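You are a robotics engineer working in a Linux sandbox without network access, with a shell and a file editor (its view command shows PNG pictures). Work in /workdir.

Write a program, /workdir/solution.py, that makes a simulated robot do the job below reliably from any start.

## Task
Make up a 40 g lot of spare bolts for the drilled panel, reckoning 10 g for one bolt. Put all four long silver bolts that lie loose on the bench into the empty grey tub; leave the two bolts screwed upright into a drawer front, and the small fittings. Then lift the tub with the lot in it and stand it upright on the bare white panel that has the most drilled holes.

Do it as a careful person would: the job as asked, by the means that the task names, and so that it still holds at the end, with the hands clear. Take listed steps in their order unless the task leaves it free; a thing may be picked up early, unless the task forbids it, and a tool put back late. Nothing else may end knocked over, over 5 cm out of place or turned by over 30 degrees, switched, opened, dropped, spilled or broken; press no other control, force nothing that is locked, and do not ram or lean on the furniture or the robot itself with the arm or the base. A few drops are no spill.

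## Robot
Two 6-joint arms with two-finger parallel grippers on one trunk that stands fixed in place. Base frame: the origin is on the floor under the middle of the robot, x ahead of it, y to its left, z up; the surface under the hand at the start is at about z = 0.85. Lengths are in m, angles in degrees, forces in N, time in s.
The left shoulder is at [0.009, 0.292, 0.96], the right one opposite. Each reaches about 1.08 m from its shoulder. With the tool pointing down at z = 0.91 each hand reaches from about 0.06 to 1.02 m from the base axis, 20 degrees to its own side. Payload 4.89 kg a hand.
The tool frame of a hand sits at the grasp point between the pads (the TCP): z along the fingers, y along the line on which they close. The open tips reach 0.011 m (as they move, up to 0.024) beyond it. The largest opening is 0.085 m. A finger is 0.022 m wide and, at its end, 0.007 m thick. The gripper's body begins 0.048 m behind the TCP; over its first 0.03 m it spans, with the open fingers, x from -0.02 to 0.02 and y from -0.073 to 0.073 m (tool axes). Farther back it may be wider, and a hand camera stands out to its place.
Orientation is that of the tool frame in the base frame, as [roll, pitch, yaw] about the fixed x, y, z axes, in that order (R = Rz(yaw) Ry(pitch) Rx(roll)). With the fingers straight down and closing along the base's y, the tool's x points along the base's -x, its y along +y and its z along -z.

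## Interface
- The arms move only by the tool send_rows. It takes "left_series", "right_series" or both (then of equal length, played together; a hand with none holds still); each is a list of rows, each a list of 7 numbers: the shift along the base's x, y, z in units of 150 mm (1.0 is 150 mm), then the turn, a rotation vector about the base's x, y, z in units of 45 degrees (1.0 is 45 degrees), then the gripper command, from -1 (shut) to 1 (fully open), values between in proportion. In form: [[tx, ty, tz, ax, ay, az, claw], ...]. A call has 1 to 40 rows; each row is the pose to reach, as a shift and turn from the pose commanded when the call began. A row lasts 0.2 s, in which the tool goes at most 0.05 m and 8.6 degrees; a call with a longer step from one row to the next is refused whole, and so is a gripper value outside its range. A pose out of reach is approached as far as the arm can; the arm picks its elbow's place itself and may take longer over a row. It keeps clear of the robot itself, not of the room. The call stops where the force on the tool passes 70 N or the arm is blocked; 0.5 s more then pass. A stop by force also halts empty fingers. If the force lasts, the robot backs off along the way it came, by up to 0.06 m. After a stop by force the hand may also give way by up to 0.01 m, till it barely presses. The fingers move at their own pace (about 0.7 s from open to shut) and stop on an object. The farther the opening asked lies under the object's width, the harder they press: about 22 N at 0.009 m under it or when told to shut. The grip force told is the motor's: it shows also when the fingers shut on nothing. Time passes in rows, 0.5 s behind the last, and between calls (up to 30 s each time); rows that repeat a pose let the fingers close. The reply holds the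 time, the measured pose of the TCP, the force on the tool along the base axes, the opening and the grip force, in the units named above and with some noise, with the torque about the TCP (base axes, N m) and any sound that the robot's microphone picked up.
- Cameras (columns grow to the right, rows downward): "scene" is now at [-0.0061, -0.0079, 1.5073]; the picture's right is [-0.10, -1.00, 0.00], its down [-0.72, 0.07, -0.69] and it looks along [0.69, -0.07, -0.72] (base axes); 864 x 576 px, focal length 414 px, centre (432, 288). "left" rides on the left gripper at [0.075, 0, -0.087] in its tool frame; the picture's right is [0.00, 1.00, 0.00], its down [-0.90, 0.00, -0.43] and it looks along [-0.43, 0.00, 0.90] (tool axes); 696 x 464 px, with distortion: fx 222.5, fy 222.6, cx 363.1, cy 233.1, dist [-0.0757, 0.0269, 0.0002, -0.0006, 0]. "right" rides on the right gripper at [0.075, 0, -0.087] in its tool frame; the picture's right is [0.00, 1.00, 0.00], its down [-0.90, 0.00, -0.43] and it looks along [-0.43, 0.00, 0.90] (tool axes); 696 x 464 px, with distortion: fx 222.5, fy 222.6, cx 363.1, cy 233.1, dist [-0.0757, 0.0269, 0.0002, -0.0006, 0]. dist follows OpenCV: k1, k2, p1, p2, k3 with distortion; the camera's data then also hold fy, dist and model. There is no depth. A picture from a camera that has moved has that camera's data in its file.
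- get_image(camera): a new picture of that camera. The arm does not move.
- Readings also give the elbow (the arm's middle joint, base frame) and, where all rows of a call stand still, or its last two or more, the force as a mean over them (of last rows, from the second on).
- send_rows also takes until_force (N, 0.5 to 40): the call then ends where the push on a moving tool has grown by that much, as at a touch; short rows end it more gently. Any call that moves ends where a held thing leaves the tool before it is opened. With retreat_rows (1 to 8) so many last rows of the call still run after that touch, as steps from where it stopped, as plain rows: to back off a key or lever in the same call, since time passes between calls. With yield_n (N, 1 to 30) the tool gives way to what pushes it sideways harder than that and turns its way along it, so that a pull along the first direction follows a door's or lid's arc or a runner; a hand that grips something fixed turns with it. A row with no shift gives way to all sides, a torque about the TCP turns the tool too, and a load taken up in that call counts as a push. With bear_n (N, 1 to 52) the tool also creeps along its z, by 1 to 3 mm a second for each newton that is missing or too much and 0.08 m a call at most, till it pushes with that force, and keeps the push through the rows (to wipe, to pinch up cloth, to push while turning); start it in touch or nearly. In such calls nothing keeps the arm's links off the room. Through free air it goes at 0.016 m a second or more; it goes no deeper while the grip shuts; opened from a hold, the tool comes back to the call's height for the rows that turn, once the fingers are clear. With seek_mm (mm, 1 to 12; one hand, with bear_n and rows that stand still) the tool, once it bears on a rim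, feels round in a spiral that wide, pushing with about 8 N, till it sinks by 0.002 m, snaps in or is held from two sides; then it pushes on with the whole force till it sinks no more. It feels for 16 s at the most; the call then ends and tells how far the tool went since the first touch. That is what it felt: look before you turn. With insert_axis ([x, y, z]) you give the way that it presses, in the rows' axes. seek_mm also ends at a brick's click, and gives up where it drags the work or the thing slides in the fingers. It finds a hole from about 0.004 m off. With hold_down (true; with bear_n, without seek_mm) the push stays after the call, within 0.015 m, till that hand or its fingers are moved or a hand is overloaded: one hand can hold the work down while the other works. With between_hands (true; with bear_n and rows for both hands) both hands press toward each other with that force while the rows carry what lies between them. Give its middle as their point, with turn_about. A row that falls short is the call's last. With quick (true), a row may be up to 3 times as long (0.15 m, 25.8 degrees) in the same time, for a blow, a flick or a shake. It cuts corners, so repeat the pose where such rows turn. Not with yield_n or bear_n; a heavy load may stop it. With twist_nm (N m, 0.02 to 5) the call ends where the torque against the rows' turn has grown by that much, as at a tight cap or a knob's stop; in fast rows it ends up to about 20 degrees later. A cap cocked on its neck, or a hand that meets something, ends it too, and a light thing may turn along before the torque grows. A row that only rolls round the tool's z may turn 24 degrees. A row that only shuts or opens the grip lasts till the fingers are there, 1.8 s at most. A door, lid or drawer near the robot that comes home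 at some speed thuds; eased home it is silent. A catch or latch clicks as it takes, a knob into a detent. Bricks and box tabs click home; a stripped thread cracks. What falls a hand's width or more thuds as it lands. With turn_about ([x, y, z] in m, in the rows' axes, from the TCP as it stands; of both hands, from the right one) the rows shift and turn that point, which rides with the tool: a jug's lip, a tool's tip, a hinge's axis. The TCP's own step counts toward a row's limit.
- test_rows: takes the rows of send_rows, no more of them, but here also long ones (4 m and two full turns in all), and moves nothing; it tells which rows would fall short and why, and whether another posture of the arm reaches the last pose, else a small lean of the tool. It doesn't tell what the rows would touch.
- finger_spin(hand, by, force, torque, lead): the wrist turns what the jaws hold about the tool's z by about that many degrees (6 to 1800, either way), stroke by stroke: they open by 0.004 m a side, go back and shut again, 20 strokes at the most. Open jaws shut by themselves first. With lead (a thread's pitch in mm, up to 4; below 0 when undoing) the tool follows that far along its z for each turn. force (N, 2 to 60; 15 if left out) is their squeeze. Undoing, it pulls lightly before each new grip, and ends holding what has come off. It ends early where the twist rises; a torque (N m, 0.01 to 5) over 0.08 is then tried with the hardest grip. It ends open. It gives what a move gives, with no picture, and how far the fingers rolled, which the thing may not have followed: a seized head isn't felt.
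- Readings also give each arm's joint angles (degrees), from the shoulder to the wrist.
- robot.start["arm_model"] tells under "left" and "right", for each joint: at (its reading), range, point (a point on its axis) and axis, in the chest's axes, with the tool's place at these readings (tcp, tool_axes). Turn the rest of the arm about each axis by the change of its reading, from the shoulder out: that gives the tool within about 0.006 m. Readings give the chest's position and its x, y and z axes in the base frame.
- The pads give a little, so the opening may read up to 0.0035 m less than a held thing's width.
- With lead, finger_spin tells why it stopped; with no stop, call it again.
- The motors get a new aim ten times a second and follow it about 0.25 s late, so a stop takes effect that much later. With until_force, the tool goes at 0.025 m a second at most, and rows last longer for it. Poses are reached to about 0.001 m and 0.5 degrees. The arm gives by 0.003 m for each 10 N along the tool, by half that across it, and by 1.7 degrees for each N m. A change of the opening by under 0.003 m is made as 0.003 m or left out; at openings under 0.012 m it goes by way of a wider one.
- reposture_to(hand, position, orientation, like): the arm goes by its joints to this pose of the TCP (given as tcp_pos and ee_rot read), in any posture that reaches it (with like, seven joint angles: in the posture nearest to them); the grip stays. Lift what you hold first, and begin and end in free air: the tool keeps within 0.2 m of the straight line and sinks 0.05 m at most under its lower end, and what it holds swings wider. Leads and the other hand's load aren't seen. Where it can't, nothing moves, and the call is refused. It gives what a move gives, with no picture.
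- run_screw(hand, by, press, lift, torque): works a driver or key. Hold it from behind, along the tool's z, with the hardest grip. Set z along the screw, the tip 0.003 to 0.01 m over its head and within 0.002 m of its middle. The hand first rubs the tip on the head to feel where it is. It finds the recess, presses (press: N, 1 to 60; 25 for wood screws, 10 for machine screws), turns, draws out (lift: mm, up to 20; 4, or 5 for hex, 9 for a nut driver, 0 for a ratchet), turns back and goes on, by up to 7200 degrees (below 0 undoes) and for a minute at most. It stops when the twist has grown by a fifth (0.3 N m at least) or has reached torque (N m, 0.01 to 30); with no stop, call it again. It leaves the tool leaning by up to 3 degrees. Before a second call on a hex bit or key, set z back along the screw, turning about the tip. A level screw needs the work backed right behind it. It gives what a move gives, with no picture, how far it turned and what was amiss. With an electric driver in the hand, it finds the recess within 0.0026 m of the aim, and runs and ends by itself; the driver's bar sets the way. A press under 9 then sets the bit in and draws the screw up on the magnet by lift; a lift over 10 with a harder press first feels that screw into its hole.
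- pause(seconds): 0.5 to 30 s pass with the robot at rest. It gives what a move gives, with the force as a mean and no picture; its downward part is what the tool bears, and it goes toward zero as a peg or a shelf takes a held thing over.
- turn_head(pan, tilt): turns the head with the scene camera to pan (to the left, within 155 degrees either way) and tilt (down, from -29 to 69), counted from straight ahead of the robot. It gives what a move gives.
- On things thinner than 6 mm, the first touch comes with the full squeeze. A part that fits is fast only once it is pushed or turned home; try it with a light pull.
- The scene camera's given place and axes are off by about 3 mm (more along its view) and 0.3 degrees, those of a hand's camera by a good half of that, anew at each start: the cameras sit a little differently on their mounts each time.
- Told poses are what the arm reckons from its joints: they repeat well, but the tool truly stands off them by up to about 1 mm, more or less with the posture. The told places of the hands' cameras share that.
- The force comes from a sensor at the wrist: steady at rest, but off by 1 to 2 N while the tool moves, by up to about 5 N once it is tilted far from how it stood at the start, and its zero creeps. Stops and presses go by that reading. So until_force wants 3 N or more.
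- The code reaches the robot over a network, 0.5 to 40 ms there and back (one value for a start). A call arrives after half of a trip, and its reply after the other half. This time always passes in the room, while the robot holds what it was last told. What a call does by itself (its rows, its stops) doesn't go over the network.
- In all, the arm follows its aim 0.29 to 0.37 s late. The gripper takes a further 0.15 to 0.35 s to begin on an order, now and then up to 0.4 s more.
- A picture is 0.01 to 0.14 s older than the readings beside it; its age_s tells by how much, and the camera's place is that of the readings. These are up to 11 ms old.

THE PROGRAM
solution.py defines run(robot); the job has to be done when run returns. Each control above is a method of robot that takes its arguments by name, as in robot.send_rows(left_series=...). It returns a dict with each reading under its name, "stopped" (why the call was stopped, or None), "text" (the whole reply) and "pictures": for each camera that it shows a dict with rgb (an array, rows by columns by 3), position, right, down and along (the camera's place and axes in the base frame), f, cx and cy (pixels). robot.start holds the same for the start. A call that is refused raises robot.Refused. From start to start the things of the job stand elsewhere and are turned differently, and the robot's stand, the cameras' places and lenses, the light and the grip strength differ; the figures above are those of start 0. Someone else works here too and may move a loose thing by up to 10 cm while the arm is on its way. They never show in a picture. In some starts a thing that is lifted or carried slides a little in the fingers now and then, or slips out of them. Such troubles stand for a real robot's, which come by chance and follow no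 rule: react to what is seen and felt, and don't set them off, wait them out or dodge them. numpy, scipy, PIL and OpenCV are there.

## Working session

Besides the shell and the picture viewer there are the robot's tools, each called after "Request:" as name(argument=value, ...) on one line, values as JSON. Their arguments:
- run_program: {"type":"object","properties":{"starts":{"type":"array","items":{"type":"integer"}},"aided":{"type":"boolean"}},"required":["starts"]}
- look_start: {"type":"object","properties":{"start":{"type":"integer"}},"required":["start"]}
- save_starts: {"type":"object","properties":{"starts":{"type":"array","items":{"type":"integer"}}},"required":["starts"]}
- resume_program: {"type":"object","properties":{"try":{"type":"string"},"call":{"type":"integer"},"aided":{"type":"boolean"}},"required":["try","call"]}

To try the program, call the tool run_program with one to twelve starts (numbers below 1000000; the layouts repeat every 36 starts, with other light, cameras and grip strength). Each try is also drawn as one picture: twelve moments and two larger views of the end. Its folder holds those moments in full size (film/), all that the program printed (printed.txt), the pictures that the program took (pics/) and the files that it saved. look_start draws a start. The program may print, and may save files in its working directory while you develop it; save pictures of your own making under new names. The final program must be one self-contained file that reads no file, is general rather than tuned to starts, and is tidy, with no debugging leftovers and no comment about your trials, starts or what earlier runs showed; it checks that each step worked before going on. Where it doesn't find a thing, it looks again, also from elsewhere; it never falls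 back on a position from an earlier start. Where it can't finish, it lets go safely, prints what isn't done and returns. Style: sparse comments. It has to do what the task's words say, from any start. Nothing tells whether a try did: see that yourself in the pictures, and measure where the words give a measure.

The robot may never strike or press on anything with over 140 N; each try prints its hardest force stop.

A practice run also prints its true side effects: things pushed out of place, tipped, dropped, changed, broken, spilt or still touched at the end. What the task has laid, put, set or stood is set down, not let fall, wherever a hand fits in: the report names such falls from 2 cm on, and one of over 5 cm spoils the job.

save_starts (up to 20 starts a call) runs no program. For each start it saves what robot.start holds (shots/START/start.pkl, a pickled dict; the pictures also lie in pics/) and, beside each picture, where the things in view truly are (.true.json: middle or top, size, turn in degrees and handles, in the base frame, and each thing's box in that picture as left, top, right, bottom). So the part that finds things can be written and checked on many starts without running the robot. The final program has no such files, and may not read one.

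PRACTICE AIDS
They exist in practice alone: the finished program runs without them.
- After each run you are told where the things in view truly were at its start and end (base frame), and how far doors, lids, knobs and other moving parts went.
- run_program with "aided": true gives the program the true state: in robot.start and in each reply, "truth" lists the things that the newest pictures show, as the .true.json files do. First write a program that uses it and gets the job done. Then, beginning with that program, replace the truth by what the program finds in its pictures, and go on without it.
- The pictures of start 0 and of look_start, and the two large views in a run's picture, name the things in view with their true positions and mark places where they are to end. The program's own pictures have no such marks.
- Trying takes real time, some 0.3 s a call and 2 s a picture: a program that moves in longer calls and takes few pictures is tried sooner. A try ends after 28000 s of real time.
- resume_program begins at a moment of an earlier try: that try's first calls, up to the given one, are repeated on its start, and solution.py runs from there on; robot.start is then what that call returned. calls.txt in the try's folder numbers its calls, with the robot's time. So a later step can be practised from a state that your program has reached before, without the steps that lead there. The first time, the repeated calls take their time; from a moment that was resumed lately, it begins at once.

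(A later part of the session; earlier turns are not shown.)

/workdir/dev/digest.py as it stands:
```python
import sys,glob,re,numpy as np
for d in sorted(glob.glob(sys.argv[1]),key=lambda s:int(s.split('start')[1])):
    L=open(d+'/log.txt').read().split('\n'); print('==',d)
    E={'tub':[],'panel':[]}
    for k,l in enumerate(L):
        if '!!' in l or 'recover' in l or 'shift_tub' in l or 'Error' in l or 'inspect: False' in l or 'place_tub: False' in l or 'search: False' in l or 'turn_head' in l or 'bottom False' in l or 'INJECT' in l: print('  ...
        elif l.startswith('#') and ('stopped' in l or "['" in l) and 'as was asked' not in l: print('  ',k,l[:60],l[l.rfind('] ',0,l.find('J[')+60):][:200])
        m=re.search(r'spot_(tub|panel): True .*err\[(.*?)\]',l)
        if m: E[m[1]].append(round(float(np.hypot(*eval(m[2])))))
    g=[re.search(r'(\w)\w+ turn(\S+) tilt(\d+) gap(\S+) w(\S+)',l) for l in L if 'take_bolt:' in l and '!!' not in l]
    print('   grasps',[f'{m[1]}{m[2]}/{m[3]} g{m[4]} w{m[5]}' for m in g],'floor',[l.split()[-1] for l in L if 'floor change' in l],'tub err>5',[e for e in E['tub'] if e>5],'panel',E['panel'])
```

Request:
run_program(starts=[0,1,2,3,4], aided=true)

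```text
start 0: the program ran to its end; ended at 289 s after 156 calls; force stops 0; side effects: none; picture: runs/009_start0/film.png
truly, at the start (base frame, m): spare cam bolt middle [0.6, -0.138, 0.853], turned 180.0 degrees; glue tub middle [0.674, -0.115, 0.893], turned -8.0 degrees; spare cam bolt middle [0.692, -0.221, 0.853], turned -140.0 degrees; spare cam bolt middle [0.588, 0.148, 0.853], turned -80.0 degrees; spare cam bolt middle [0.7, 0.222, 0.853], turned 180.0 degrees; drilled panel middle [0.75, -0.428, 0.857], turned 107.0 degrees
truly, at the end (base frame, m): glue tub middle [0.749, -0.429, 0.908], turned -37.0 degrees; spare cam bolt middle [0.744, -0.428, 0.879], turned -38.0 degrees; drilled panel middle [0.75, -0.428, 0.857], turned 107.0 degrees
truly, parts that move: right bench drawer slides from 0 (shut) to 380 (open) mm: 0 at the start, 0 to 0 on the way, 0 at the end; side panel runner roller turns from 0 (shut) to 360 (open) degrees: 0 at the start, 0 to 0 on the way, 0 at the end
Trying again: the load slipped out.
Trying again: the load slipped out.
Done: the tub with the four bolts stands on the drilled panel.

start 1: the program ran to its end; ended at 292 s after 173 calls; force stops 0; side effects: none; picture: runs/009_start1/film.png
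truly, at the start (base frame, m): spare cam bolt middle [0.557, 0.362, 0.853], turned -135.0 degrees; glue tub middle [0.631, 0.446, 0.893], turned 30.0 degrees; spare cam bolt middle [0.347, 0.556, 0.853], turned -35.0 degrees; spare cam bolt middle [0.373, 0.687, 0.853], turned -135.0 degrees; drilled panel middle [0.85, 0.249, 0.857], turned -104.0 degrees; drawer knob middle [0.638, 0.659, 0.871], turned -44.0 degrees; side panel runner roller middle [0.462, 0.765, 0.868], turned to 0.0 degrees (shut 0.0, open 360.0); inspection sticker middle [0.678, 0.557, 0.862], turned -38.0 degrees; plain drawer front middle [0.638, 0.659, 0.856], turned -44.0 degrees; right bench drawer middle [0.485, 0.584, 0.729], slid to 0.0 (shut 0.0, open 0.38)
truly, at the end (base frame, m): spare cam bolt middle [0.851, 0.237, 0.872], turned -152.0 degrees; glue tub middle [0.846, 0.248, 0.908], turned 11.0 degrees; spare cam bolt middle [0.858, 0.25, 0.876], turned 139.0 degrees; spare cam bolt middle [0.852, 0.27, 0.872], turned -107.0 degrees; drilled panel middle [0.85, 0.249, 0.857], turned -104.0 degrees
truly, parts that move: side panel runner roller turns from 0 (shut) to 360 (open) degrees: 0 at the start, 0 to 0 on the way, 0 at the end; right bench drawer slides from 0 (shut) to 380 (open) mm: 0 at the start, 0 to 0 on the way, 0 at the end; screwdriver bit turns from 0 (shut) to 360 (open) degrees: 0 at the start, 0 to 0 on the way, 0 at the end; clutch collar turns from 0 (shut) to 315 (open) degrees: 315 at the start, 315 to 315 on the way, 315 at the end
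Trying again: the load slipped out.
Trying again: the load slipped out.
Done: the tub with the four bolts stands on the drilled panel.

start 2: the program ran to its end; ended at 602 s after 313 calls; force stops 0; side effects: none; picture: runs/009_start2/film.png
truly, at the start (base frame, m): spare cam bolt middle [0.6, -0.188, 0.853], turned 180.0 degrees; glue tub middle [0.554, 0.175, 0.893], turned -104.0 degrees; spare cam bolt middle [0.692, -0.271, 0.853], turned -140.0 degrees; spare cam bolt middle [0.588, 0.098, 0.853], turned -80.0 degrees; spare cam bolt middle [0.7, 0.172, 0.853], turned 180.0 degrees; drilled panel middle [0.695, -0.397, 0.857], turned -168.0 degrees
truly, at the end (base frame, m): spare cam bolt middle [0.707, -0.393, 0.879], turned 76.0 degrees; glue tub middle [0.694, -0.396, 0.908], turned -152.0 degrees; spare cam bolt middle [0.697, -0.39, 0.877], turned 166.0 degrees; spare cam bolt middle [0.691, -0.397, 0.872], turned -99.0 degrees; spare cam bolt middle [0.685, -0.406, 0.876], turned -14.0 degrees; drilled panel middle [0.695, -0.397, 0.857], turned -168.0 degrees
truly, parts that move: side panel runner roller turns from 0 (shut) to 360 (open) degrees: 0 at the start, 0 to 0 on the way, 0 at the end; right bench drawer slides from 0 (shut) to 380 (open) mm: 0 at the start, 0 to 0 on the way, 0 at the end; screwdriver bit turns from 0 (shut) to 360 (open) degrees: 0 at the start, 0 to 0 on the way, 0 at the end; clutch collar turns from 0 (shut) to 315 (open) degrees: 315 at the start, 315 to 315 on the way, 315 at the end; screwdriver trigger slides from 0 (shut) to 7 (open) mm: -0 at the start, -0 to -0 on the way, -0 at the end; left bench drawer slides from 0 (shut) to 380 (open) mm: 0 at the start, 0 to 0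 on the way, 0 at the end
Trying again: the bolt or the tub has moved.
Trying again: the load slipped out.
Trying again: the bolt or the tub has moved.
Trying again: the bolt or the tub has moved.
Trying again: the grip missed.
Trying again: the load slipped out.
Done: the tub with the four bolts stands on the drilled panel.

start 3: the program ran to its end; ended at 247 s after 139 calls; force stops 0; side effects: none; picture: runs/009_start3/film.png
truly, at the start (base frame, m): spare cam bolt middle [0.6, -0.138, 0.853], turned 180.0 degrees; glue tub middle [0.707, 0.113, 0.893], turned -134.0 degrees; spare cam bolt middle [0.692, -0.221, 0.853], turned -140.0 degrees; spare cam bolt middle [0.588, 0.148, 0.853], turned -80.0 degrees; spare cam bolt middle [0.7, 0.222, 0.853], turned 180.0 degrees; drilled panel middle [0.739, -0.424, 0.857], turned -90.0 degrees
truly, at the end (base frame, m): glue tub middle [0.707, 0.113, 0.893], turned -134.0 degrees; drilled panel middle [0.739, -0.424, 0.857], turned -90.0 degrees
truly, parts that move: side panel runner roller turns from 0 (shut) to 360 (open) degrees: 0 at the start, 0 to 0 on the way, 0 at the end; right bench drawer slides from 0 (shut) to 380 (open) mm: 0 at the start, 0 to 0 on the way, 0 at the end; screwdriver bit turns from 0 (shut) to 360 (open) degrees: 0 at the start, 0 to 0 on the way, 0 at the end; clutch collar turns from 0 (shut) to 315 (open) degrees: 315 at the start, 315 to 315 on the way, 315 at the end; spray bottle trigger turns from 0 (shut) to 20 (open) degrees: -0 at the start, -0 to -0 on the way, -0 at the end
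Trying again: the load slipped out.
Not done: no place for the tub lets an arm go on. 4 of 4 bolts are in the tub, and the tub is not seen to stand on the drilled panel.

start 4: the program ran to its end; ended at 317 s after 180 calls; force stops 0; side effects: none; picture: runs/009_start4/film.png
truly, at the start (base frame, m): spare cam bolt middle [0.593, 0.327, 0.853], turned -135.0 degrees; glue tub middle [0.427, 0.436, 0.893], turned -170.0 degrees; spare cam bolt middle [0.382, 0.52, 0.853], turned -35.0 degrees; spare cam bolt middle [0.409, 0.652, 0.853], turned -135.0 degrees; drilled panel middle [0.82, 0.199, 0.857], turned -100.0 degrees; side panel runner roller middle [0.497, 0.73, 0.868], turned to 0.0 degrees (shut 0.0, open 360.0); drawer knob middle [0.673, 0.624, 0.871], turned -44.0 degrees; plain drawer front middle [0.673, 0.624, 0.856], turned -44.0 degrees
truly, at the end (base frame, m): spare cam bolt middle [0.836, 0.209, 0.872], turned -163.0 degrees; glue tub middle [0.817, 0.201, 0.908], turned 167.0 degrees; spare cam bolt middle [0.826, 0.195, 0.877], turned -142.0 degrees; drilled panel middle [0.82, 0.199, 0.857], turned -100.0 degrees
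truly, parts that move: side panel runner roller turns from 0 (shut) to 360 (open) degrees: 0 at the start, 0 to 0 on the way, 0 at the end; right bench drawer slides from 0 (shut) to 380 (open) mm: 0 at the start, 0 to 0 on the way, 0 at the end; screwdriver bit turns from 0 (shut) to 360 (open) degrees: 0 at the start, 0 to 0 on the way, 0 at the end; clutch collar turns from 0 (shut) to 315 (open) degrees: 315 at the start, 315 to 315 on the way, 315 at the end
Trying again: the load slipped out.
Trying again: the load slipped out.
Trying again: the load slipped out.
Done: the tub with the four bolts stands on the drilled panel.
```

```bash
cd /workdir && python dev/digest.py 'runs/009_start*'; echo; grep -v "^#" runs/009_start3/log.txt | tail -32 | cut -c1-200
```

```text
== runs/009_start0
   63 INJECT bolt_mid 1 5
   65    !! release_in_tub: Mishap('the load slipped out')
   87    recover: sure1 likely1
   207 INJECT tub_mid 5 17
   209    !! place_tub: Mishap('the load slipped out')
   222    recover: sure4 likely1
   grasps ['r180/35 g0.010 w0.0061', 'r180/35 g0.054 w0.0061', 'r180/35 g0.098 w0.0061', 'l0/35 g0.167 w0.0061', 'l180/35 g0.157 w0.0061'] floor ['178', '44', '238', '477', '439'] tub err>5 [7, 7, 9, 9, 9] panel [11, 11, 11, 2, 11, 11, 2, 2, 2]
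== runs/009_start1
   37 INJECT bolt_over 0 3
   39    !! release_in_tub: Mishap('the load slipped out')
   61    recover: sure0 likely1
   109 INJECT bolt_lift 3 9
   111    !! take_bolt: Mishap('the load slipped out')
   133    recover: sure1 likely2
   201 #120 turn_head {'pan': 59.8, 'tilt': 45}
   203 #122 turn_head {'pan': 24.8, 'tilt': 50.7}
   207 #123 turn_head {'pan': -10.2, 'tilt': 45}
   209 #125 turn_head {'pan': 24.8, 'tilt': 50.7}
   262    search: False
   grasps ['l0/35 g0.032 w0.006', 'l180/35 g0.018 w0.006', 'l-20/35 g0.162 w0.006', 'l0/35 g0.309 w0.006'] floor ['232', '91', '115', '202', '230'] tub err>5 [8, 9, 9] panel [13, 13, 13, 13, 10, 9, 13, 5, 3, 5]
== runs/009_start2
   25    !! take_bolt: Mishap('the bolt or the tub has moved')
   38    recover: sure0 likely0
   91 INJECT bolt_rim 8 12
   93    !! release_in_tub: Mishap('the load slipped out')
   115    recover: sure1 likely1
   163 #99 turn_head {'pan': 31.6, 'tilt': 45}
   165 #101 turn_head {'pan': -3.4, 'tilt': 41.1}
   169 #102 turn_head {'pan': -38.4, 'tilt': 45}
   171 #104 turn_head {'pan': -3.4, 'tilt': 41.1}
   181    inspect: False
   189 #112 turn_head {'pan': 31.6, 'tilt': 45}
   191 #114 turn_head {'pan': -3.4, 'tilt': 41.1}
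   195 #115 turn_head {'pan': -38.4, 'tilt': 45}
   197 #117 turn_head {'pan': -3.4, 'tilt': 41.1}
   220    !! take_bolt: Mishap('the bolt or the tub has moved')
   233    recover: sure2 likely1
   238 #137 turn_head {'pan': 31.6, 'tilt': 45}
   240 #139 turn_head {'pan': -3.4, 'tilt': 41.1}
   244 #140 turn_head {'pan': -38.4, 'tilt': 45}
   246 #142 turn_head {'pan': -3.4, 'tilt': 41.1}
   270    !! take_bolt: Mishap('the bolt or the tub has moved')
   283    recover: sure2 likely1
   288 #162 turn_head {'pan': 31.6, 'tilt': 45}
   290 #164 turn_head {'pan': -3.4, 'tilt': 41.1}
   294 #165 turn_head {'pan': -38.4, 'tilt': 45}
   296 #167 turn_head {'pan': -3.4, 'tilt': 41.1}
   328    !! take_bolt: Mishap('the grip missed')
   341    recover: sure2 likely1
   346 #193 turn_head {'pan': 31.6, 'tilt': 45}
   348 #195 turn_head {'pan': -3.4, 'tilt': 41.1}
   352 #196 turn_head {'pan': -38.4, 'tilt': 45}
   354 #198 turn_head {'pan': -3.4, 'tilt': 41.1}
   449 INJECT tub_over 0 2
   451    !! shift_tub: Mishap('the load slipped out')
   464    recover: sure3 likely1
   grasps ['l180/35 g0.031 w0.0059', 'l0/35 g0.184 w0.0059', 'r180/35 g0.404 w0.0059', 'r180/45 g0.008 w0.0059', 'l0/35 g0.034 w0.0059'] floor ['614', '133', '151', '313', '963'] tub err>5 [] panel [6, 5, 6, 6, 2, 7, 3, 5, 5, 2, 7, 7, 5, 6, 6, 3, 6, 6, 6, 1, 1, 1]
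== runs/009_start3
   138 INJECT bolt_over 0 3
   140    !! release_in_tub: Mishap('the load slipped out')
   162    recover: sure3 likely1
   170 #103 turn_head {'pan': 23.3, 'tilt': 45}
   172 #105 turn_head {'pan': -11.7, 'tilt': 53.3}
   176 #106 turn_head {'pan': -46.7, 'tilt': 45}
   178 #108 turn_head {'pan': -11.7, 'tilt': 53.3}
   241    !! shift_tub: Unfinished('no place for the tub lets an arm go on')
   grasps ['l180/35 g0.075 w0.0059', 'l0/35 g0.066 w0.0059', 'l0/35 g0.095 w0.0059', 'r180/35 g0.271 w0.0059'] floor ['206', '175', '269', '274'] tub err>5 [] panel [4, 4, 5, 8, 6, 4]
== runs/009_start4
   31 INJECT bolt_mid 1 5
   33    !! release_in_tub: Mishap('the load slipped out')
   55    recover: sure0 likely0
   112 INJECT bolt_mid 2 8
   114    !! release_in_tub: Mishap('the load slipped out')
   136    recover: sure1 likely1
   253 INJECT tub_edge 14 20
   255    !! place_tub: Mishap('the load slipped out')
   268    recover: sure4 likely1
   grasps ['l0/35 g0.039 w0.0059', 'l0/35 g0.088 w0.0059', 'l180/35 g0.148 w0.0059', 'l0/35 g0.163 w0.0059', 'l180/35 g0.174 w0.0059', 'l0/25 g0.257 w0.0059'] floor ['1', '491', '86', '415', '666', '743'] tub err>5 [7, 7, 8, 7, 7, 10, 10, 10] panel [15, 15, 15, 15, 4, 16, 15, 4, 4, 4]

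   spot_panel: True [0.7429, -0.4194] a90 h6 err[3.9, 4.6] yaw-90.0 tilt0
   spot_bolts: []
   spot_tub: True [0.7053, 0.1113] 0.85 err[-1.7, -1.7] yaw-134.0 tilt0
   spot_bolts: []
   spot_tub: True [0.7053, 0.1113] 0.85 err[-1.7, -1.7] yaw-134.0 tilt0
   spot_bolts: []
   spot_tub: False [0.7053, 0.1113] 0.85 err[-1.7, -1.7] yaw-134.0 tilt0
   spot_bolts: []
   spot_tub: True [0.7053, 0.1113] 0.85 err[-1.7, -1.7] yaw-134.0 tilt0
   spot_bolts: []
   spot_tub: False [0.7053, 0.1113] 0.85 err[-1.7, -1.7] yaw-134.0 tilt0
   spot_bolts: []
   spot_tub: True [0.7053, 0.1113] 0.85 err[-1.7, -1.7] yaw-134.0 tilt0
   spot_bolts: []
   spot_tub: False [0.7053, 0.1113] 0.85 err[-1.7, -1.7] yaw-134.0 tilt0
   spot_bolts: []
   spot_tub: False [0.7053, 0.1113] 0.85 err[-1.7, -1.7] yaw-134.0 tilt0
   spot_bolts: []
   spot_tub: False [0.7053, 0.1113] 0.85 err[-1.7, -1.7] yaw-134.0 tilt0
   spot_bolts: []
   spot_tub: False [0.7053, 0.1113] 0.85 err[-1.7, -1.7] yaw-134.0 tilt0
   spot_bolts: ['[1.0972, -0.392] a23 d0.91 ']
   search: True
   spot_tub: False [0.7053, 0.1113] 0.85 err[-1.7, -1.7] yaw-134.0 tilt0
   spot_bolts: ['[1.0972, -0.4648] a169 d1.12 ', '[1.0957, -0.3869] a9 d0.89 ']
   inspect: True
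   spot_tub: True [0.7053, 0.1113] 0.85 err[-1.7, -1.7] yaw-134.0 tilt0
   spot_panel: True [0.7402, -0.4198] a90 h6 err[1.2, 4.2] yaw-90.0 tilt0
   spot_bolts: ['[1.0972, -0.4648] a169 d1.12 ']
   search: True
   !! shift_tub: Unfinished('no place for the tub lets an arm go on')
cpu 53.520426396
```

```bash
cd /workdir && grep -v "^#[0-9]* [0-9]" runs/009_start2/log.txt | sed -n 1,150p | cut -c1-190 | grep -v "spot_panel\|^#.*centre_over"
```

```text
#3 picture scene search
   spot_tub: True [0.5518, 0.172] 0.85 err[-2.2, -3.0] yaw-104.0 tilt0
   spot_bolts: ['[0.6023, -0.1906] a91 d0.28 err[2.3, -2.6] yaw180.0 tilt90', '[0.6956, -0.2744] a129 d0.49 err[3.6, -3.4] yaw-140.0 tilt90', '[0.5874, 0.0946] a13 d0.38 err[-0.6, -3.4] yaw-
   search: True
   spot_tub: True [0.556, 0.178] 0.85 err[2.0, 3.0] yaw-104.0 tilt0
   spot_tub: True [0.5557, 0.1779] 0.85 err[1.7, 2.9] yaw-104.0 tilt0
   tub_has_gained: False sure0 likely0
#10 picture left inspect
   spot_tub: True [0.557, 0.1745] 0.85 err[3.0, -0.5] yaw-104.0 tilt0
   spot_bolts: ['[0.5913, 0.0975] a11 d0.38 err[3.3, -0.5] yaw-80.0 tilt90', '[0.7029, 0.1701] a91 d0.41 err[2.9, -1.9] yaw180.0 tilt90', '[0.6649, 0.0459] a171 d0.97 err[76.9, -52.1] yaw-80
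   inspect: True
#13 picture left take_bolt
   spot_tub: True [0.6276, 0.1778] 0.85 err[1.6, -0.2] yaw-104.0 tilt0
   spot_bolts: ['[0.5898, 0.0986] a11 d0.37 err[1.8, 0.6] yaw-80.0 tilt90']
   !! take_bolt: Mishap('the bolt or the tub has moved')
#21 picture scene search
   spot_tub: True [0.6238, 0.1755] 0.85 err[-2.2, -2.5] yaw-104.0 tilt0
   spot_bolts: ['[0.6022, -0.1905] a91 d0.29 err[2.2, -2.5] yaw180.0 tilt90', '[0.6953, -0.2745] a129 d0.53 err[3.3, -3.5] yaw-140.0 tilt90', '[0.5869, 0.0946] a11 d0.38 err[-1.1, -3.4] yaw-
   search: True
   recover: sure0 likely0
#25 picture left inspect
   spot_tub: True [0.6239, 0.1781] 0.85 err[-2.1, 0.1] yaw-104.0 tilt0
   spot_bolts: ['[0.5854, 0.098] a15 d0.38 err[-2.6, 0.0] yaw-80.0 tilt90']
   inspect: True
#28 picture left take_bolt
   spot_tub: True [0.6241, 0.1772] 0.85 err[-1.9, -0.8] yaw-104.0 tilt0
   spot_bolts: ['[0.5868, 0.0978] a11 d0.38 err[-1.2, -0.2] yaw-80.0 tilt90']
   take_bolt: left turn180 tilt35 gap0.031 w0.0059
   spot_tub: True [0.6247, 0.1779] 0.85 err[-1.3, -0.1] yaw-104.0 tilt0
#37 picture left release_in_tub
   rim at bottom True 14 0.9872182
   release_in_tub: ok
   spot_tub: True [0.6279, 0.1811] 0.85 err[1.9, 3.1] yaw-104.0 tilt0
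   spot_tub: True [0.6279, 0.1811] 0.85 err[1.9, 3.1] yaw-104.0 tilt0
   floor change 614
   tub_has_gained: True sure0 likely1
#46 picture left inspect
   spot_tub: False [0.6279, 0.1811] 0.85 err[1.9, 3.1] yaw-104.0 tilt0
   spot_bolts: ['[0.6918, -0.267] a131 d0.40 err[-0.2, 4.0] yaw-140.0 tilt90', '[0.6021, -0.184] a85 d0.29 err[2.1, 4.0] yaw180.0 tilt90']
   inspect: True
#49 picture left take_bolt
   spot_tub: False [0.6279, 0.1811] 0.85 err[1.9, 3.1] yaw-104.0 tilt0
   spot_bolts: ['[0.6927, -0.2669] a129 d0.38 err[0.7, 4.1] yaw-140.0 tilt90', '[0.6016, -0.185] a91 d0.25 err[1.6, 3.0] yaw180.0 tilt90']
   take_bolt: left turn0 tilt35 gap0.184 w0.0059
INJECT bolt_rim 8 12
   !! release_in_tub: Mishap('the load slipped out')
#63 picture scene search
   spot_tub: True [0.6239, 0.176] 0.85 err[-2.1, -2.0] yaw-104.0 tilt0
   spot_bolts: ['[0.696, -0.2747] a129 d0.53 err[4.0, -3.7] yaw-140.0 tilt90']
   search: True
   spot_tub: True [0.6281, 0.1816] 0.85 err[2.1, 3.6] yaw-104.0 tilt0
   spot_tub: True [0.6281, 0.1816] 0.85 err[2.1, 3.6] yaw-104.0 tilt0
   floor change 133
   tub_has_gained: True sure1 likely0
   recover: sure1 likely1
#72 picture right inspect
   spot_tub: False [0.6281, 0.1816] 0.85 err[2.1, 3.6] yaw-104.0 tilt0
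   spot_bolts: ['[0.6923, -0.2702] a131 d0.53 err[0.3, 0.8] yaw-140.0 tilt90']
   inspect: True
#75 picture right take_bolt
   spot_tub: False [0.6281, 0.1816] 0.85 err[2.1, 3.6] yaw-104.0 tilt0
   spot_bolts: ['[0.6918, -0.2712] a129 d0.28 err[-0.2, -0.2] yaw-140.0 tilt90']
   take_bolt: right turn180 tilt35 gap0.404 w0.0059
   spot_tub: True [0.6264, 0.1774] 0.85 err[0.4, -0.6] yaw-104.0 tilt0
   spot_tub: True [0.6267, 0.1776] 0.85 err[0.7, -0.4] yaw-104.0 tilt0
#86 picture right release_in_tub
   rim at bottom True 14 0.8707294
   release_in_tub: ok
   spot_tub: True [0.6282, 0.1811] 0.85 err[2.2, 3.1] yaw-104.0 tilt0
   spot_tub: True [0.6279, 0.1811] 0.85 err[1.9, 3.1] yaw-104.0 tilt0
   floor change 151
   tub_has_gained: True sure1 likely2
#98 picture scene search
   spot_tub: True [0.6279, 0.1811] 0.85 err[1.9, 3.1] yaw-104.0 tilt0
   spot_bolts: []
#99 turn_head {'pan': 31.6, 'tilt': 45}
#100 picture scene search
#101 turn_head {'pan': -3.4, 'tilt': 41.1}
   spot_tub: True [0.6279, 0.1811] 0.85 err[1.9, 3.1] yaw-104.0 tilt0
   spot_bolts: []
#102 turn_head {'pan': -38.4, 'tilt': 45}
#103 picture scene search
#104 turn_head {'pan': -3.4, 'tilt': 41.1}
   spot_tub: True [0.6279, 0.1811] 0.85 err[1.9, 3.1] yaw-104.0 tilt0
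   spot_bolts: ['[0.5898, 0.1282] a23 d0.87 err[-7.2, -1.8] yaw107.0 tilt90']
   search: True
#107 picture left inspect
   spot_tub: True [0.6243, 0.1779] 0.85 err[-1.7, -0.1] yaw-104.0 tilt0
   spot_bolts: []
   inspect: False
#111 picture scene search
   spot_tub: True [0.6243, 0.1779] 0.85 err[-1.7, -0.1] yaw-104.0 tilt0
   spot_bolts: []
#112 turn_head {'pan': 31.6, 'tilt': 45}
#113 picture scene search
#114 turn_head {'pan': -3.4, 'tilt': 41.1}
   spot_tub: True [0.6243, 0.1779] 0.85 err[-1.7, -0.1] yaw-104.0 tilt0
   spot_bolts: []
#115 turn_head {'pan': -38.4, 'tilt': 45}
#116 picture scene search
#117 turn_head {'pan': -3.4, 'tilt': 41.1}
   spot_tub: True [0.6243, 0.1779] 0.85 err[-1.7, -0.1] yaw-104.0 tilt0
   spot_bolts: []
#120 picture left look_over
   spot_tub: True [0.6243, 0.1779] 0.85 err[-1.7, -0.1] yaw-104.0 tilt0
   spot_bolts: ['[0.5044, 0.2872] a89 d0.99 err[-124.6, 103.2] yaw-156.0 tilt105']
   search: True
#122 picture left inspect
   spot_tub: False [0.6243, 0.1779] 0.85 err[-1.7, -0.1] yaw-104.0 tilt0
#123 picture scene inspect
   spot_tub: True [0.6243, 0.1779] 0.85 err[-1.7, -0.1] yaw-104.0 tilt0
   spot_bolts: ['[0.5052, 0.305] a27 d0.99 err[-123.8, 121.0] yaw-156.0 tilt105']
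   inspect: True
#127 picture left take_bolt
   spot_tub: True [0.6269, 0.1815] 0.85 err[0.9, 3.5] yaw-104.0 tilt0
   spot_bolts: []
   !! take_bolt: Mishap('the bolt or the tub has moved')
#135 picture scene search
   spot_tub: True [0.6241, 0.1755] 0.85 err[-1.9, -2.5] yaw-104.0 tilt0
   spot_bolts: []
   search: True
   recover: sure2 likely1
#136 picture scene search
   spot_tub: True [0.6241, 0.1755] 0.85 err[-1.9, -2.5] yaw-104.0 tilt0
   spot_bolts: []
#137 turn_head {'pan': 31.6, 'tilt': 45}
#138 picture scene search
#139 turn_head {'pan': -3.4, 'tilt': 41.1}
```

```bash
cd /workdir && wc -l dev/main.py && sed -n 1,420p dev/main.py
```

```text
984 dev/main.py
"""Put the four loose bolts into the grey tub, then stand the tub on the panel with the most holes.

Hand poses are (position, yaw, tilt). At yaw 0 and tilt 0 the fingers point down and the
hand camera is on the robot's side; a positive tilt leans the hand so that the camera is on top.
"""
from contextlib import suppress
from dataclasses import dataclass
from itertools import product

import cv2
import numpy as np
from scipy import ndimage, optimize
from scipy.spatial.transform import Rotation

LOT = 4
BENCH = 0.85
BOLT_LENGTH, BOLT_LEVEL = 0.043, BENCH + 0.003
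TUB_R, TUB_H, RIM_R = 0.038, 0.085, 0.037
PANEL_HALF, PANEL_TOP = np.array([0.14, 0.0625]), BENCH + 0.015

OPEN = 0.085
TIP = 0.024  # shut fingertips beyond the TCP
MOUNT = np.array([0.075, 0, -0.087])
MOUNT_AXES = np.array([[0, 1, 0], [-0.9026, 0, -0.4305], [-0.4305, 0, 0.9026]])

TRAVEL, LOOKOUT = 1.01, 1.06
STANDOFF = 0.07
BOLT_OPENING, RELEASE_OPENING, TUB_SQUEEZE = 0.02, 0.011, 0.06
RELEASE_DEPTH = 0.019  # TCP under the rim; any deeper and the finger links meet it
TUB_GRIP_HEIGHT, TUB_LIFT = 0.065, 0.042
ATTEMPTS = 24


class Mishap(Exception):
    """A step went wrong in a way that another attempt may mend."""


class Unfinished(Exception):
    """The job cannot be completed."""


# ---------------------------------------------------------------- geometry

def wrap(angle):
    return (angle + 180) % 360 - 180


def unit(angle):
    a = np.radians(angle)
    return np.stack([np.cos(a), np.sin(a)], -1)


def frame(angle):
    return unit(np.array([angle, angle + 90]))


def heading(v):
    return np.degrees(np.arctan2(v[1], v[0]))


def at(xy, z):
    xy = np.asarray(xy, float)[..., :2]
    return np.concatenate([xy, np.full(xy.shape[:-1] + (1,), z)], -1)


def apart(a, b):
    return np.linalg.norm(np.asarray(a)[..., :2] - np.asarray(b)[..., :2], axis=-1)


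def lattice(xs, ys):
    return np.stack(np.meshgrid(xs, ys, indexing="ij"), -1)


def tool(yaw, tilt=0):
    return Rotation.from_euler("ZY", [yaw, 180 + tilt], degrees=True).as_matrix()


def tip_reach(opening):
    return TIP - 0.013 * (opening / OPEN) ** 2.3


def gripper_parts(opening):
    """Convex pieces of the gripper, as corner points in the tool frame."""
    y, tip = opening / 2, tip_reach(opening)
    pad = [*product([-0.012, 0.012], [y - 0.001, y + 0.009], [tip + 0.001]),
           *product([-0.014, 0.014], [y - 0.001, y + 0.017], [tip - 0.04])]
    links = [*product([-0.014, 0.014], [y - 0.001, y + 0.032], [tip - 0.044, tip - 0.055]),
             *product([-0.02, 0.02], [0.006, 0.075], [-0.07, -0.085])]
    body = [*product([-0.03, 0.03], [-0.045, 0.045], [-0.062, -0.08])]
    return [np.array(body)] + [np.array(part) * [1, side, 1] for part in (pad, links) for side in (1, -1)]


def hand_envelope(opening):
    """Points that fill the hand's outline, in the tool frame."""
    back, y = np.arange(0, 0.171, 0.005), opening / 2
    wide = np.interp(back, [0, 0.035, 0.05, 0.085, 0.11, 0.12], [y + 0.008, y + 0.014, y + 0.034, 0.07, 0.07, 0.045])
    deep = np.interp(back, [0.04, 0.05, 0.085, 0.09], [0.011, 0.02, 0.02, 0.038])
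    share = lattice(np.linspace(-1, 1, 5), np.linspace(-1, 1, 9)).reshape(-1, 2)
    return np.vstack([at(share * [d, w], TIP - b) for b, d, w in zip(back, deep, wide)])


# ---------------------------------------------------------------- pictures

def tones(rgb):
    """Log brightness, and warmth (red over blue), which is high on wood and low on metal and paint."""
    logs = np.log(np.asarray(rgb, np.float32) + 8)
    return logs.mean(-1), logs[..., 0] - logs[..., 2]


class View:
    """One picture with its camera. Given the finger opening, the hand's own gripper is masked out."""

    def __init__(self, picture, opening=None):
        self.rgb = np.asarray(picture["rgb"], np.float32)
        self.position = np.array(picture["position"], float)
        self.axes = np.array([picture[key] for key in ("right", "down", "along")], float)
        self.focal = np.array([picture["f"], picture.get("fy", picture["f"])])
        self.centre = np.array([picture["cx"], picture["cy"]]) - 0.5
        self.dist = np.array(picture.get("dist", np.zeros(5)), float)
        self.clear = np.ones(self.rgb.shape[:2], np.uint8)
        if opening is not None:
            for part in gripper_parts(opening):
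                self.hide(self.on_hand(np.linspace(part[:, None], part[None], 5)), 3)
        self.wood = self.wood_tones()

    def lens(self, local):
        depth = np.maximum(local[..., 2], 1e-3)
        x, y = local[..., 0] / depth, local[..., 1] / depth
        k1, k2, p1, p2, k3 = self.dist
        r2 = x * x + y * y
        gain = 1 + r2 * (k1 + r2 * (k2 + r2 * k3))
        u = x * gain + 2 * p1 * x * y + p2 * (r2 + 2 * x * x)
        v = y * gain + p1 * (r2 + 2 * y * y) + 2 * p2 * x * y
        pixels = np.stack([u, v], -1) * self.focal + self.centre
        pixels[(local[..., 2] < 1e-3) | (r2 > 9)] = -1e4
        return pixels.astype(np.float32)

    def project(self, points):
        return self.lens((points - self.position) @ self.axes.T)

    def on_hand(self, points):
        return self.lens((points - MOUNT) @ MOUNT_AXES.T)

    def hide(self, pixels, margin):
        pixels = pixels[pixels[..., 0] > -1e4]
        if len(pixels) > 2:
            hull = cv2.convexHull(np.round(pixels).astype(np.int32))
            cv2.fillConvexPoly(self.clear, hull, 0)
            cv2.polylines(self.clear, [hull], True, 0, 2 * margin)

    def hide_tub(self, xy, foot):
        ring = xy + (TUB_R + 0.003) * unit(np.arange(0, 360, 10))
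        self.hide(self.project(np.array([at(ring, z) for z in foot + np.linspace(0, TUB_H, 4)])), 2)

    def sample(self, points):
        """Colours at a 2-d array of world points, and whether each is in view."""
        pixels = self.project(points)
        colours = cv2.remap(self.rgb, pixels, None, cv2.INTER_LINEAR, borderMode=cv2.BORDER_REPLICATE)
        return colours, cv2.remap(self.clear, pixels, None, cv2.INTER_NEAREST) > 0

    def shows(self, xy, z, radius):
        return self.sample(at(xy + radius * unit(np.arange(0, 360, 20))[None], z))[1].all()

    def ground(self, z):
        """Middle and half width of the part of the level z that the picture shows well."""
        height = self.position[2] - z
        ahead = self.axes[2, :2] / max(-self.axes[2, 2], 0.5)
        return self.position[:2] + 0.8 * height * ahead, float(np.clip(1.4 * height, 0.2, 0.8))

    def grain(self, xy, z):
        """Width of one pixel at this place."""
        return np.linalg.norm(at(xy, z) - self.position) / self.focal[0]

    def wood_tones(self):
        centre, half = self.ground(BENCH)
        plan = Plan(self, centre, half, BENCH, half / 60)
        light, warmth = plan.light[plan.seen], plan.warmth[plan.seen]
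        key = warmth + 0.3 * light
        low, high = np.percentile(key, [85, 97])
        lit = (key >= low) & (key <= high)
        return np.median(light[lit]), np.median(warmth[lit])

    def whiteness(self, light, warmth):
        """About 0 on wood, lit or shaded, and about 1 on white paint."""
        return (0.5 * (light - self.wood[0]) + self.wood[1] - warmth) / 0.45

    def side_offset(self, opening):
        """How far a hand camera sits right of its told place, from the mirror symmetry of the fingers."""
        patch = lattice(opening / 2 + np.arange(-0.012, 0.02, 0.0005),
                        tip_reach(opening) + np.arange(-0.03, 0.003, 0.001))

        def edges(side, shift):
            points = np.insert(patch * [side, 1] - [shift, 0], 0, 0.011, axis=-1)
            light = tones(cv2.remap(self.rgb, self.on_hand(points), None, cv2.INTER_LINEAR))[0]
            return np.tanh(ndimage.gaussian_filter(light, 1, order=(1, 0)) / 0.1)

        return max(np.arange(-0.006, 0.006, 0.0002), key=lambda shift: (edges(1, shift) * edges(-1, shift)).sum())


class Plan:
    """A view redrawn from straight above, true to scale at the height z."""

    def __init__(self, view, centre, half, z, step):
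        ticks = np.arange(-round(half / step), round(half / step) + 1) * step
        self.xy, self.step = lattice(ticks, ticks) + centre[:2], step
        self.rgb, self.seen = view.sample(at(self.xy, z))
        self.seen &= apart(self.xy, view.position) < 2.1 * (view.position[2] - z)
        self.light, self.warmth = tones(self.rgb)

    def cells(self, length):
        return 2 * int(length / self.step / 2) + 1

    def read(self, layer, xy):
        index = np.moveaxis((xy - self.xy[0, 0]) / self.step, -1, 0)
        return ndimage.map_coordinates(layer, index, output=float, order=1)

    def peaks(self, score, least, spacing):
        tops = (score >= ndimage.maximum_filter(score, self.cells(spacing))) & (score > least)
        return sorted(map(tuple, np.argwhere(tops)), key=lambda cell: -score[cell])


# ---------------------------------------------------------------- finding the tub

def fit_rim(view, guess, z):
    """Middle and radius of the bright rim near a guess, or None if there is no clean circle."""
    rays, pitch = unit(np.arange(0, 360, 5)), 0.0004
    circle, grain = np.array([*guess, RIM_R]), view.grain(guess, z)
    inset = round(max(0.003, 1.8 * grain) / pitch)
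    for span in (0.007, 0.004):
        radii = circle[2] + np.arange(-span - inset * pitch, span + inset * pitch, pitch)
        rings = circle[:2] + rays[:, None] * radii[:, None]
        colours, seen = view.sample(at(rings, z))
        light = ndimage.gaussian_filter(tones(colours)[0], (0.5, 1))
        middle = light[:, inset:-inset]
        rise = middle - light[:, :-2 * inset]
        index = (rise + 0.5 * np.minimum(middle - light[:, 2 * inset:], rise)).argmax(1)
        rows = np.arange(len(rays))
        seen = seen[:, inset:-inset].all(1)
        points = rings[rows, index + inset][seen & (rise[rows, index] > 0.06)]
        if len(points) < 26:
            return None
        fit = optimize.least_squares(lambda c: apart(points, c) - c[2], circle, loss="cauchy", f_scale=0.0006)
        circle = fit.x
    on_circle = np.abs(fit.fun) < max(0.0012, 0.5 * grain)
    return circle if seen.mean() > 0.58 and on_circle.sum() > 0.78 * seen.sum() else None


def find_tub(view, feet, near=None):
    """Place of the upright tub and the one of these levels that it stands on, or None."""
    found = []
    for foot in feet:
        z = foot + TUB_H
        centre, half = view.ground(z)
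        plan = Plan(view, centre, half, z, float(np.clip(half / 200, 0.001, 0.002)))
        inset = max(0.004, 2 * view.grain(centre, z))
        light = cv2.GaussianBlur(plan.light, (0, 0), 0.001 / plan.step)
        score, count = np.zeros_like(light), np.zeros_like(light)
        for ray in unit(np.arange(0, 360, 10)):
            outer, inner = (tuple(-np.round(ray * r / plan.step).astype(int)) for r in (RIM_R, RIM_R - inset))
            seen = np.roll(plan.seen, outer, (0, 1)) & np.roll(plan.seen, inner, (0, 1))
            score += seen * np.tanh((np.roll(light, outer, (0, 1)) - np.roll(light, inner, (0, 1))) / 0.12)
            count += seen
        score /= np.maximum(count, 20)
        if near is not None:
            score *= apart(plan.xy, near) < 0.16
        for cell in plan.peaks(score, 0.6, 0.03)[:5]:
            circle = fit_rim(view, plan.xy[cell], z)
            if circle is None or abs(circle[2] - RIM_R) > 0.003:
                continue
            wall = circle[:2] + 0.029 * unit(np.arange(0, 360, 10))
            wall = wall[plan.read(plan.seen, wall) > 0.5]
            if len(wall) > 10 and np.median(plan.read(plan.warmth, wall)) < view.wood[1] - 0.06:
                found.append((abs(circle[2] - RIM_R) - 0.005 * score[cell], circle[:2], foot))
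    return min(found, key=lambda tub: tub[0])[1:] if found else None


def rim_surrounds(view, xy, z):
    """Whether the bright rim, with the dark inside within it, shows round fingers that are in the tub."""
    colours, seen = view.sample(at(xy + unit(np.arange(0, 360, 5))[:, None] * [[0.031], [RIM_R + 0.003]], z))
    light = tones(colours)[0][seen.all(1)]
    return len(light) > 3 and np.percentile(light[:, 1] - light[:, 0], 25) > 0.25


def tub_floor(view, xy, foot):
    """Fine detail on the floor of the tub."""
    plan = Plan(view, xy, 0.034, foot + 0.008, 0.001)
    detail = cv2.GaussianBlur(plan.light, (0, 0), 1) - ndimage.median_filter(plan.light, 19)
    return detail * (apart(plan.xy, xy) < 0.031)


def floor_change(before, after):
    """Area in square millimetres over which two pictures of the floor differ, once they are lined up."""
    return min((np.abs(after - np.roll(before, shift, (0, 1))) > 0.15).sum() for shift in product(range(-2, 3), repeat=2))


# ---------------------------------------------------------------- finding the bolts

@dataclass(eq=False)
class Bolt:
    xy: np.ndarray
    angle: float
    grain: float
    doubt: float


def oddness(plan):
    """How much each cell stands out, as bare metal does, from the ground round it."""
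    ground = tones(cv2.medianBlur(plan.rgb.astype(np.uint8), plan.cells(0.024)))
    odd = np.hypot((plan.light - ground[0]) / 0.25, np.maximum(ground[1] - plan.warmth, 0) / 0.15)
    return np.tanh(odd) * plan.seen


def bar_score(plan, odd, angle):
    """Response to a bolt-sized bar along this angle that has nothing beside or beyond it."""
    size = int(1.42 * len(odd))
    turn = cv2.getRotationMatrix2D(((len(odd) - 1) / 2,) * 2, -angle, 1)
    turn[:, 2] += (size - len(odd)) / 2
    upright = cv2.warpAffine(odd, turn, (size, size))
    piece = cv2.blur(upright, (plan.cells(0.006), plan.cells(0.012)))
    flank = cv2.blur(upright, (plan.cells(0.006), plan.cells(0.04)))

    def pair(layer, distance, axis):
        return [np.roll(layer, round(side * distance / plan.step), axis) for side in (1, -1)]

    body = np.array([piece] + pair(piece, 0.012, 0))
    score = (body.min(0) + body.mean(0)) / 2 - np.max(pair(piece, 0.034, 0) + pair(flank, 0.012, 1), 0)
    return cv2.warpAffine(score, turn, odd.shape, flags=cv2.INTER_LINEAR | cv2.WARP_INVERSE_MAP)


def measure_bolt(view, xy, angle):
    """Refined place and direction of a bar, or None if it isn't wholly in view or not of a bolt's length."""
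    plan = Plan(view, xy, 0.055, BOLT_LEVEL, 0.00075)
    odd = oddness(plan)
    along, across = np.arange(-0.036, 0.0361, 0.001), np.arange(-0.012, 0.0121, 0.001)
    core = np.abs(across) < 0.0035

    def strip(shift, turn):
        return plan.read(odd, xy + shift * unit(angle + 90) + lattice(along, across) @ frame(angle + turn))

    def contrast(change):
        values = strip(*change)[np.abs(along) < 0.019]
        return values[:, core].mean() - 0.5 * values[:, np.abs(across) > 0.0065].mean()

    shift, turn = max(product(np.arange(-0.003, 0.0031, 0.0005), range(-15, 16, 2)), key=contrast)
    profile = strip(shift, turn)[:, core].mean(1)
    total = np.cumsum(profile - 0.5 * np.median(profile[np.abs(along) < 0.015]))
    half = len(along) // 2
    first, last = along[total[:half].argmin()], along[half + total[half:].argmax()]
    middle = xy + shift * unit(angle + 90) + unit(angle + turn) * (first + last + 0.001) / 2
    ends = middle + np.outer([-0.5, 0, 0.5], BOLT_LENGTH * unit(angle + turn))
    fits = abs(last - first - BOLT_LENGTH) < 0.008 + 3 * view.grain(xy, BOLT_LEVEL)
    return (middle, angle + turn) if fits and plan.read(plan.seen, ends).min() > 0.5 else None


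def doubts(view, xy, angle):
    """How far a bar is from bare metal that lies alone on even wood: on its ground, and on itself. 1 is the limit."""
    local = lattice(np.arange(-0.04, 0.0401, 0.001), np.arange(-0.02, 0.0201, 0.001))
    colours, seen = view.sample(at(xy + local @ frame(angle), BOLT_LEVEL))
    light, warmth = tones(colours)
    gap = np.hypot(np.maximum(np.abs(local[..., 0]) - 0.019, 0), local[..., 1])
    ring = (gap > 0.01) & (gap < 0.018)
    if seen[ring].mean() < 0.4:
        return np.inf, np.inf
    lights, warmths, whites = (np.percentile(layer[ring & seen], [10, 50, 90])
                               for layer in (light, warmth, view.whiteness(light, warmth)))
    ground = max(np.ptp(warmths) / 0.2, np.ptp(lights) / 0.75, (whites[2] - whites[1]) / 0.35,
                 (1 - warmths[1] / view.wood[1]) / 0.32, (view.wood[0] - lights[1]) / 0.65,
                 (1 - seen[ring].mean()) / 0.25)
    thirds = [(gap < 0.0045) & (np.abs(local[..., 0] - middle) < 0.005) for middle in (-0.011, 0, 0.011)]
    metal = min(np.percentile(warmths[1] - warmth[third], 80) for third in thirds)
    return ground, (0.14 - metal) / 0.07


def find_bolts(view, allowed, near=None):
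    """Bolt-like things on the allowed part of the bench, in the whole picture or close to a place."""
    centre, half = view.ground(BOLT_LEVEL) if near is None else (near, 0.17)
    plan = Plan(view, centre, half, BOLT_LEVEL, float(np.clip(half / 250, 0.001, 0.002)))
    odd, angles = oddness(plan), np.arange(0, 180, 12)
    scores = np.array([bar_score(plan, odd, angle) for angle in angles])
    best, bolts = scores.max(0), []
    for cell in plan.peaks(best, 0.28, 0.04):
        rough = plan.xy[cell], angles[scores[:, cell[0], cell[1]].argmax()]
        fine = allowed(rough[0]) and doubts(view, *rough)[0] < 2.5 and measure_bolt(view, *rough)
        if fine:
            doubt = max(*doubts(view, *fine), (0.5 - best[cell]) / 0.14)
            bolts.append(Bolt(*fine, view.grain(fine[0], BOLT_LEVEL), doubt))
    return [bolt for bolt in bolts if bolt.doubt < 1.8]


# ---------------------------------------------------------------- finding the panel

@dataclass(eq=False)
class Panel:
    xy: np.ndarray
    angle: float
    holes: int

    def bears(self, xy, margin):
        return (np.abs((xy - self.xy) @ frame(self.angle).T) <= PANEL_HALF - margin).all(-1)

    def spots(self):
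        """Places for the tub, from the middle outward."""
        offsets = sorted(product([0, 0.03, -0.03, 0.055, -0.055, 0.08, -0.08], [0, 0.01, -0.01]),
                         key=lambda offset: abs(offset[0]) + 6 * abs(offset[1]))
        return self.xy + np.array(offsets) @ frame(self.angle)


def find_holes(view, centre, half):
    """Dark round spots with clean white paint all round them."""
    plan = Plan(view, centre, half, PANEL_TOP, 0.002)
    white = view.whiteness(plan.light, plan.warmth)
    disc = cv2.getStructuringElement(cv2.MORPH_ELLIPSE, (plan.cells(0.028),) * 2)
    depth = cv2.morphologyEx(cv2.GaussianBlur(plan.light, (0, 0), 0.6), cv2.MORPH_BLACKHAT, disc) * plan.seen
    holes, reach = [], 12
    for row, column in plan.peaks(depth, 0.35, 0.03):
        if min(row, column) < reach or max(row, column) >= len(depth) - reach:
            continue
        window = np.s_[row - reach:row + reach + 1, column - reach:column + reach + 1]
        labels = ndimage.label(depth[window] > 0.5 * depth[row, column])[0]
        spot = plan.xy[window][labels == labels[reach, reach]]
```

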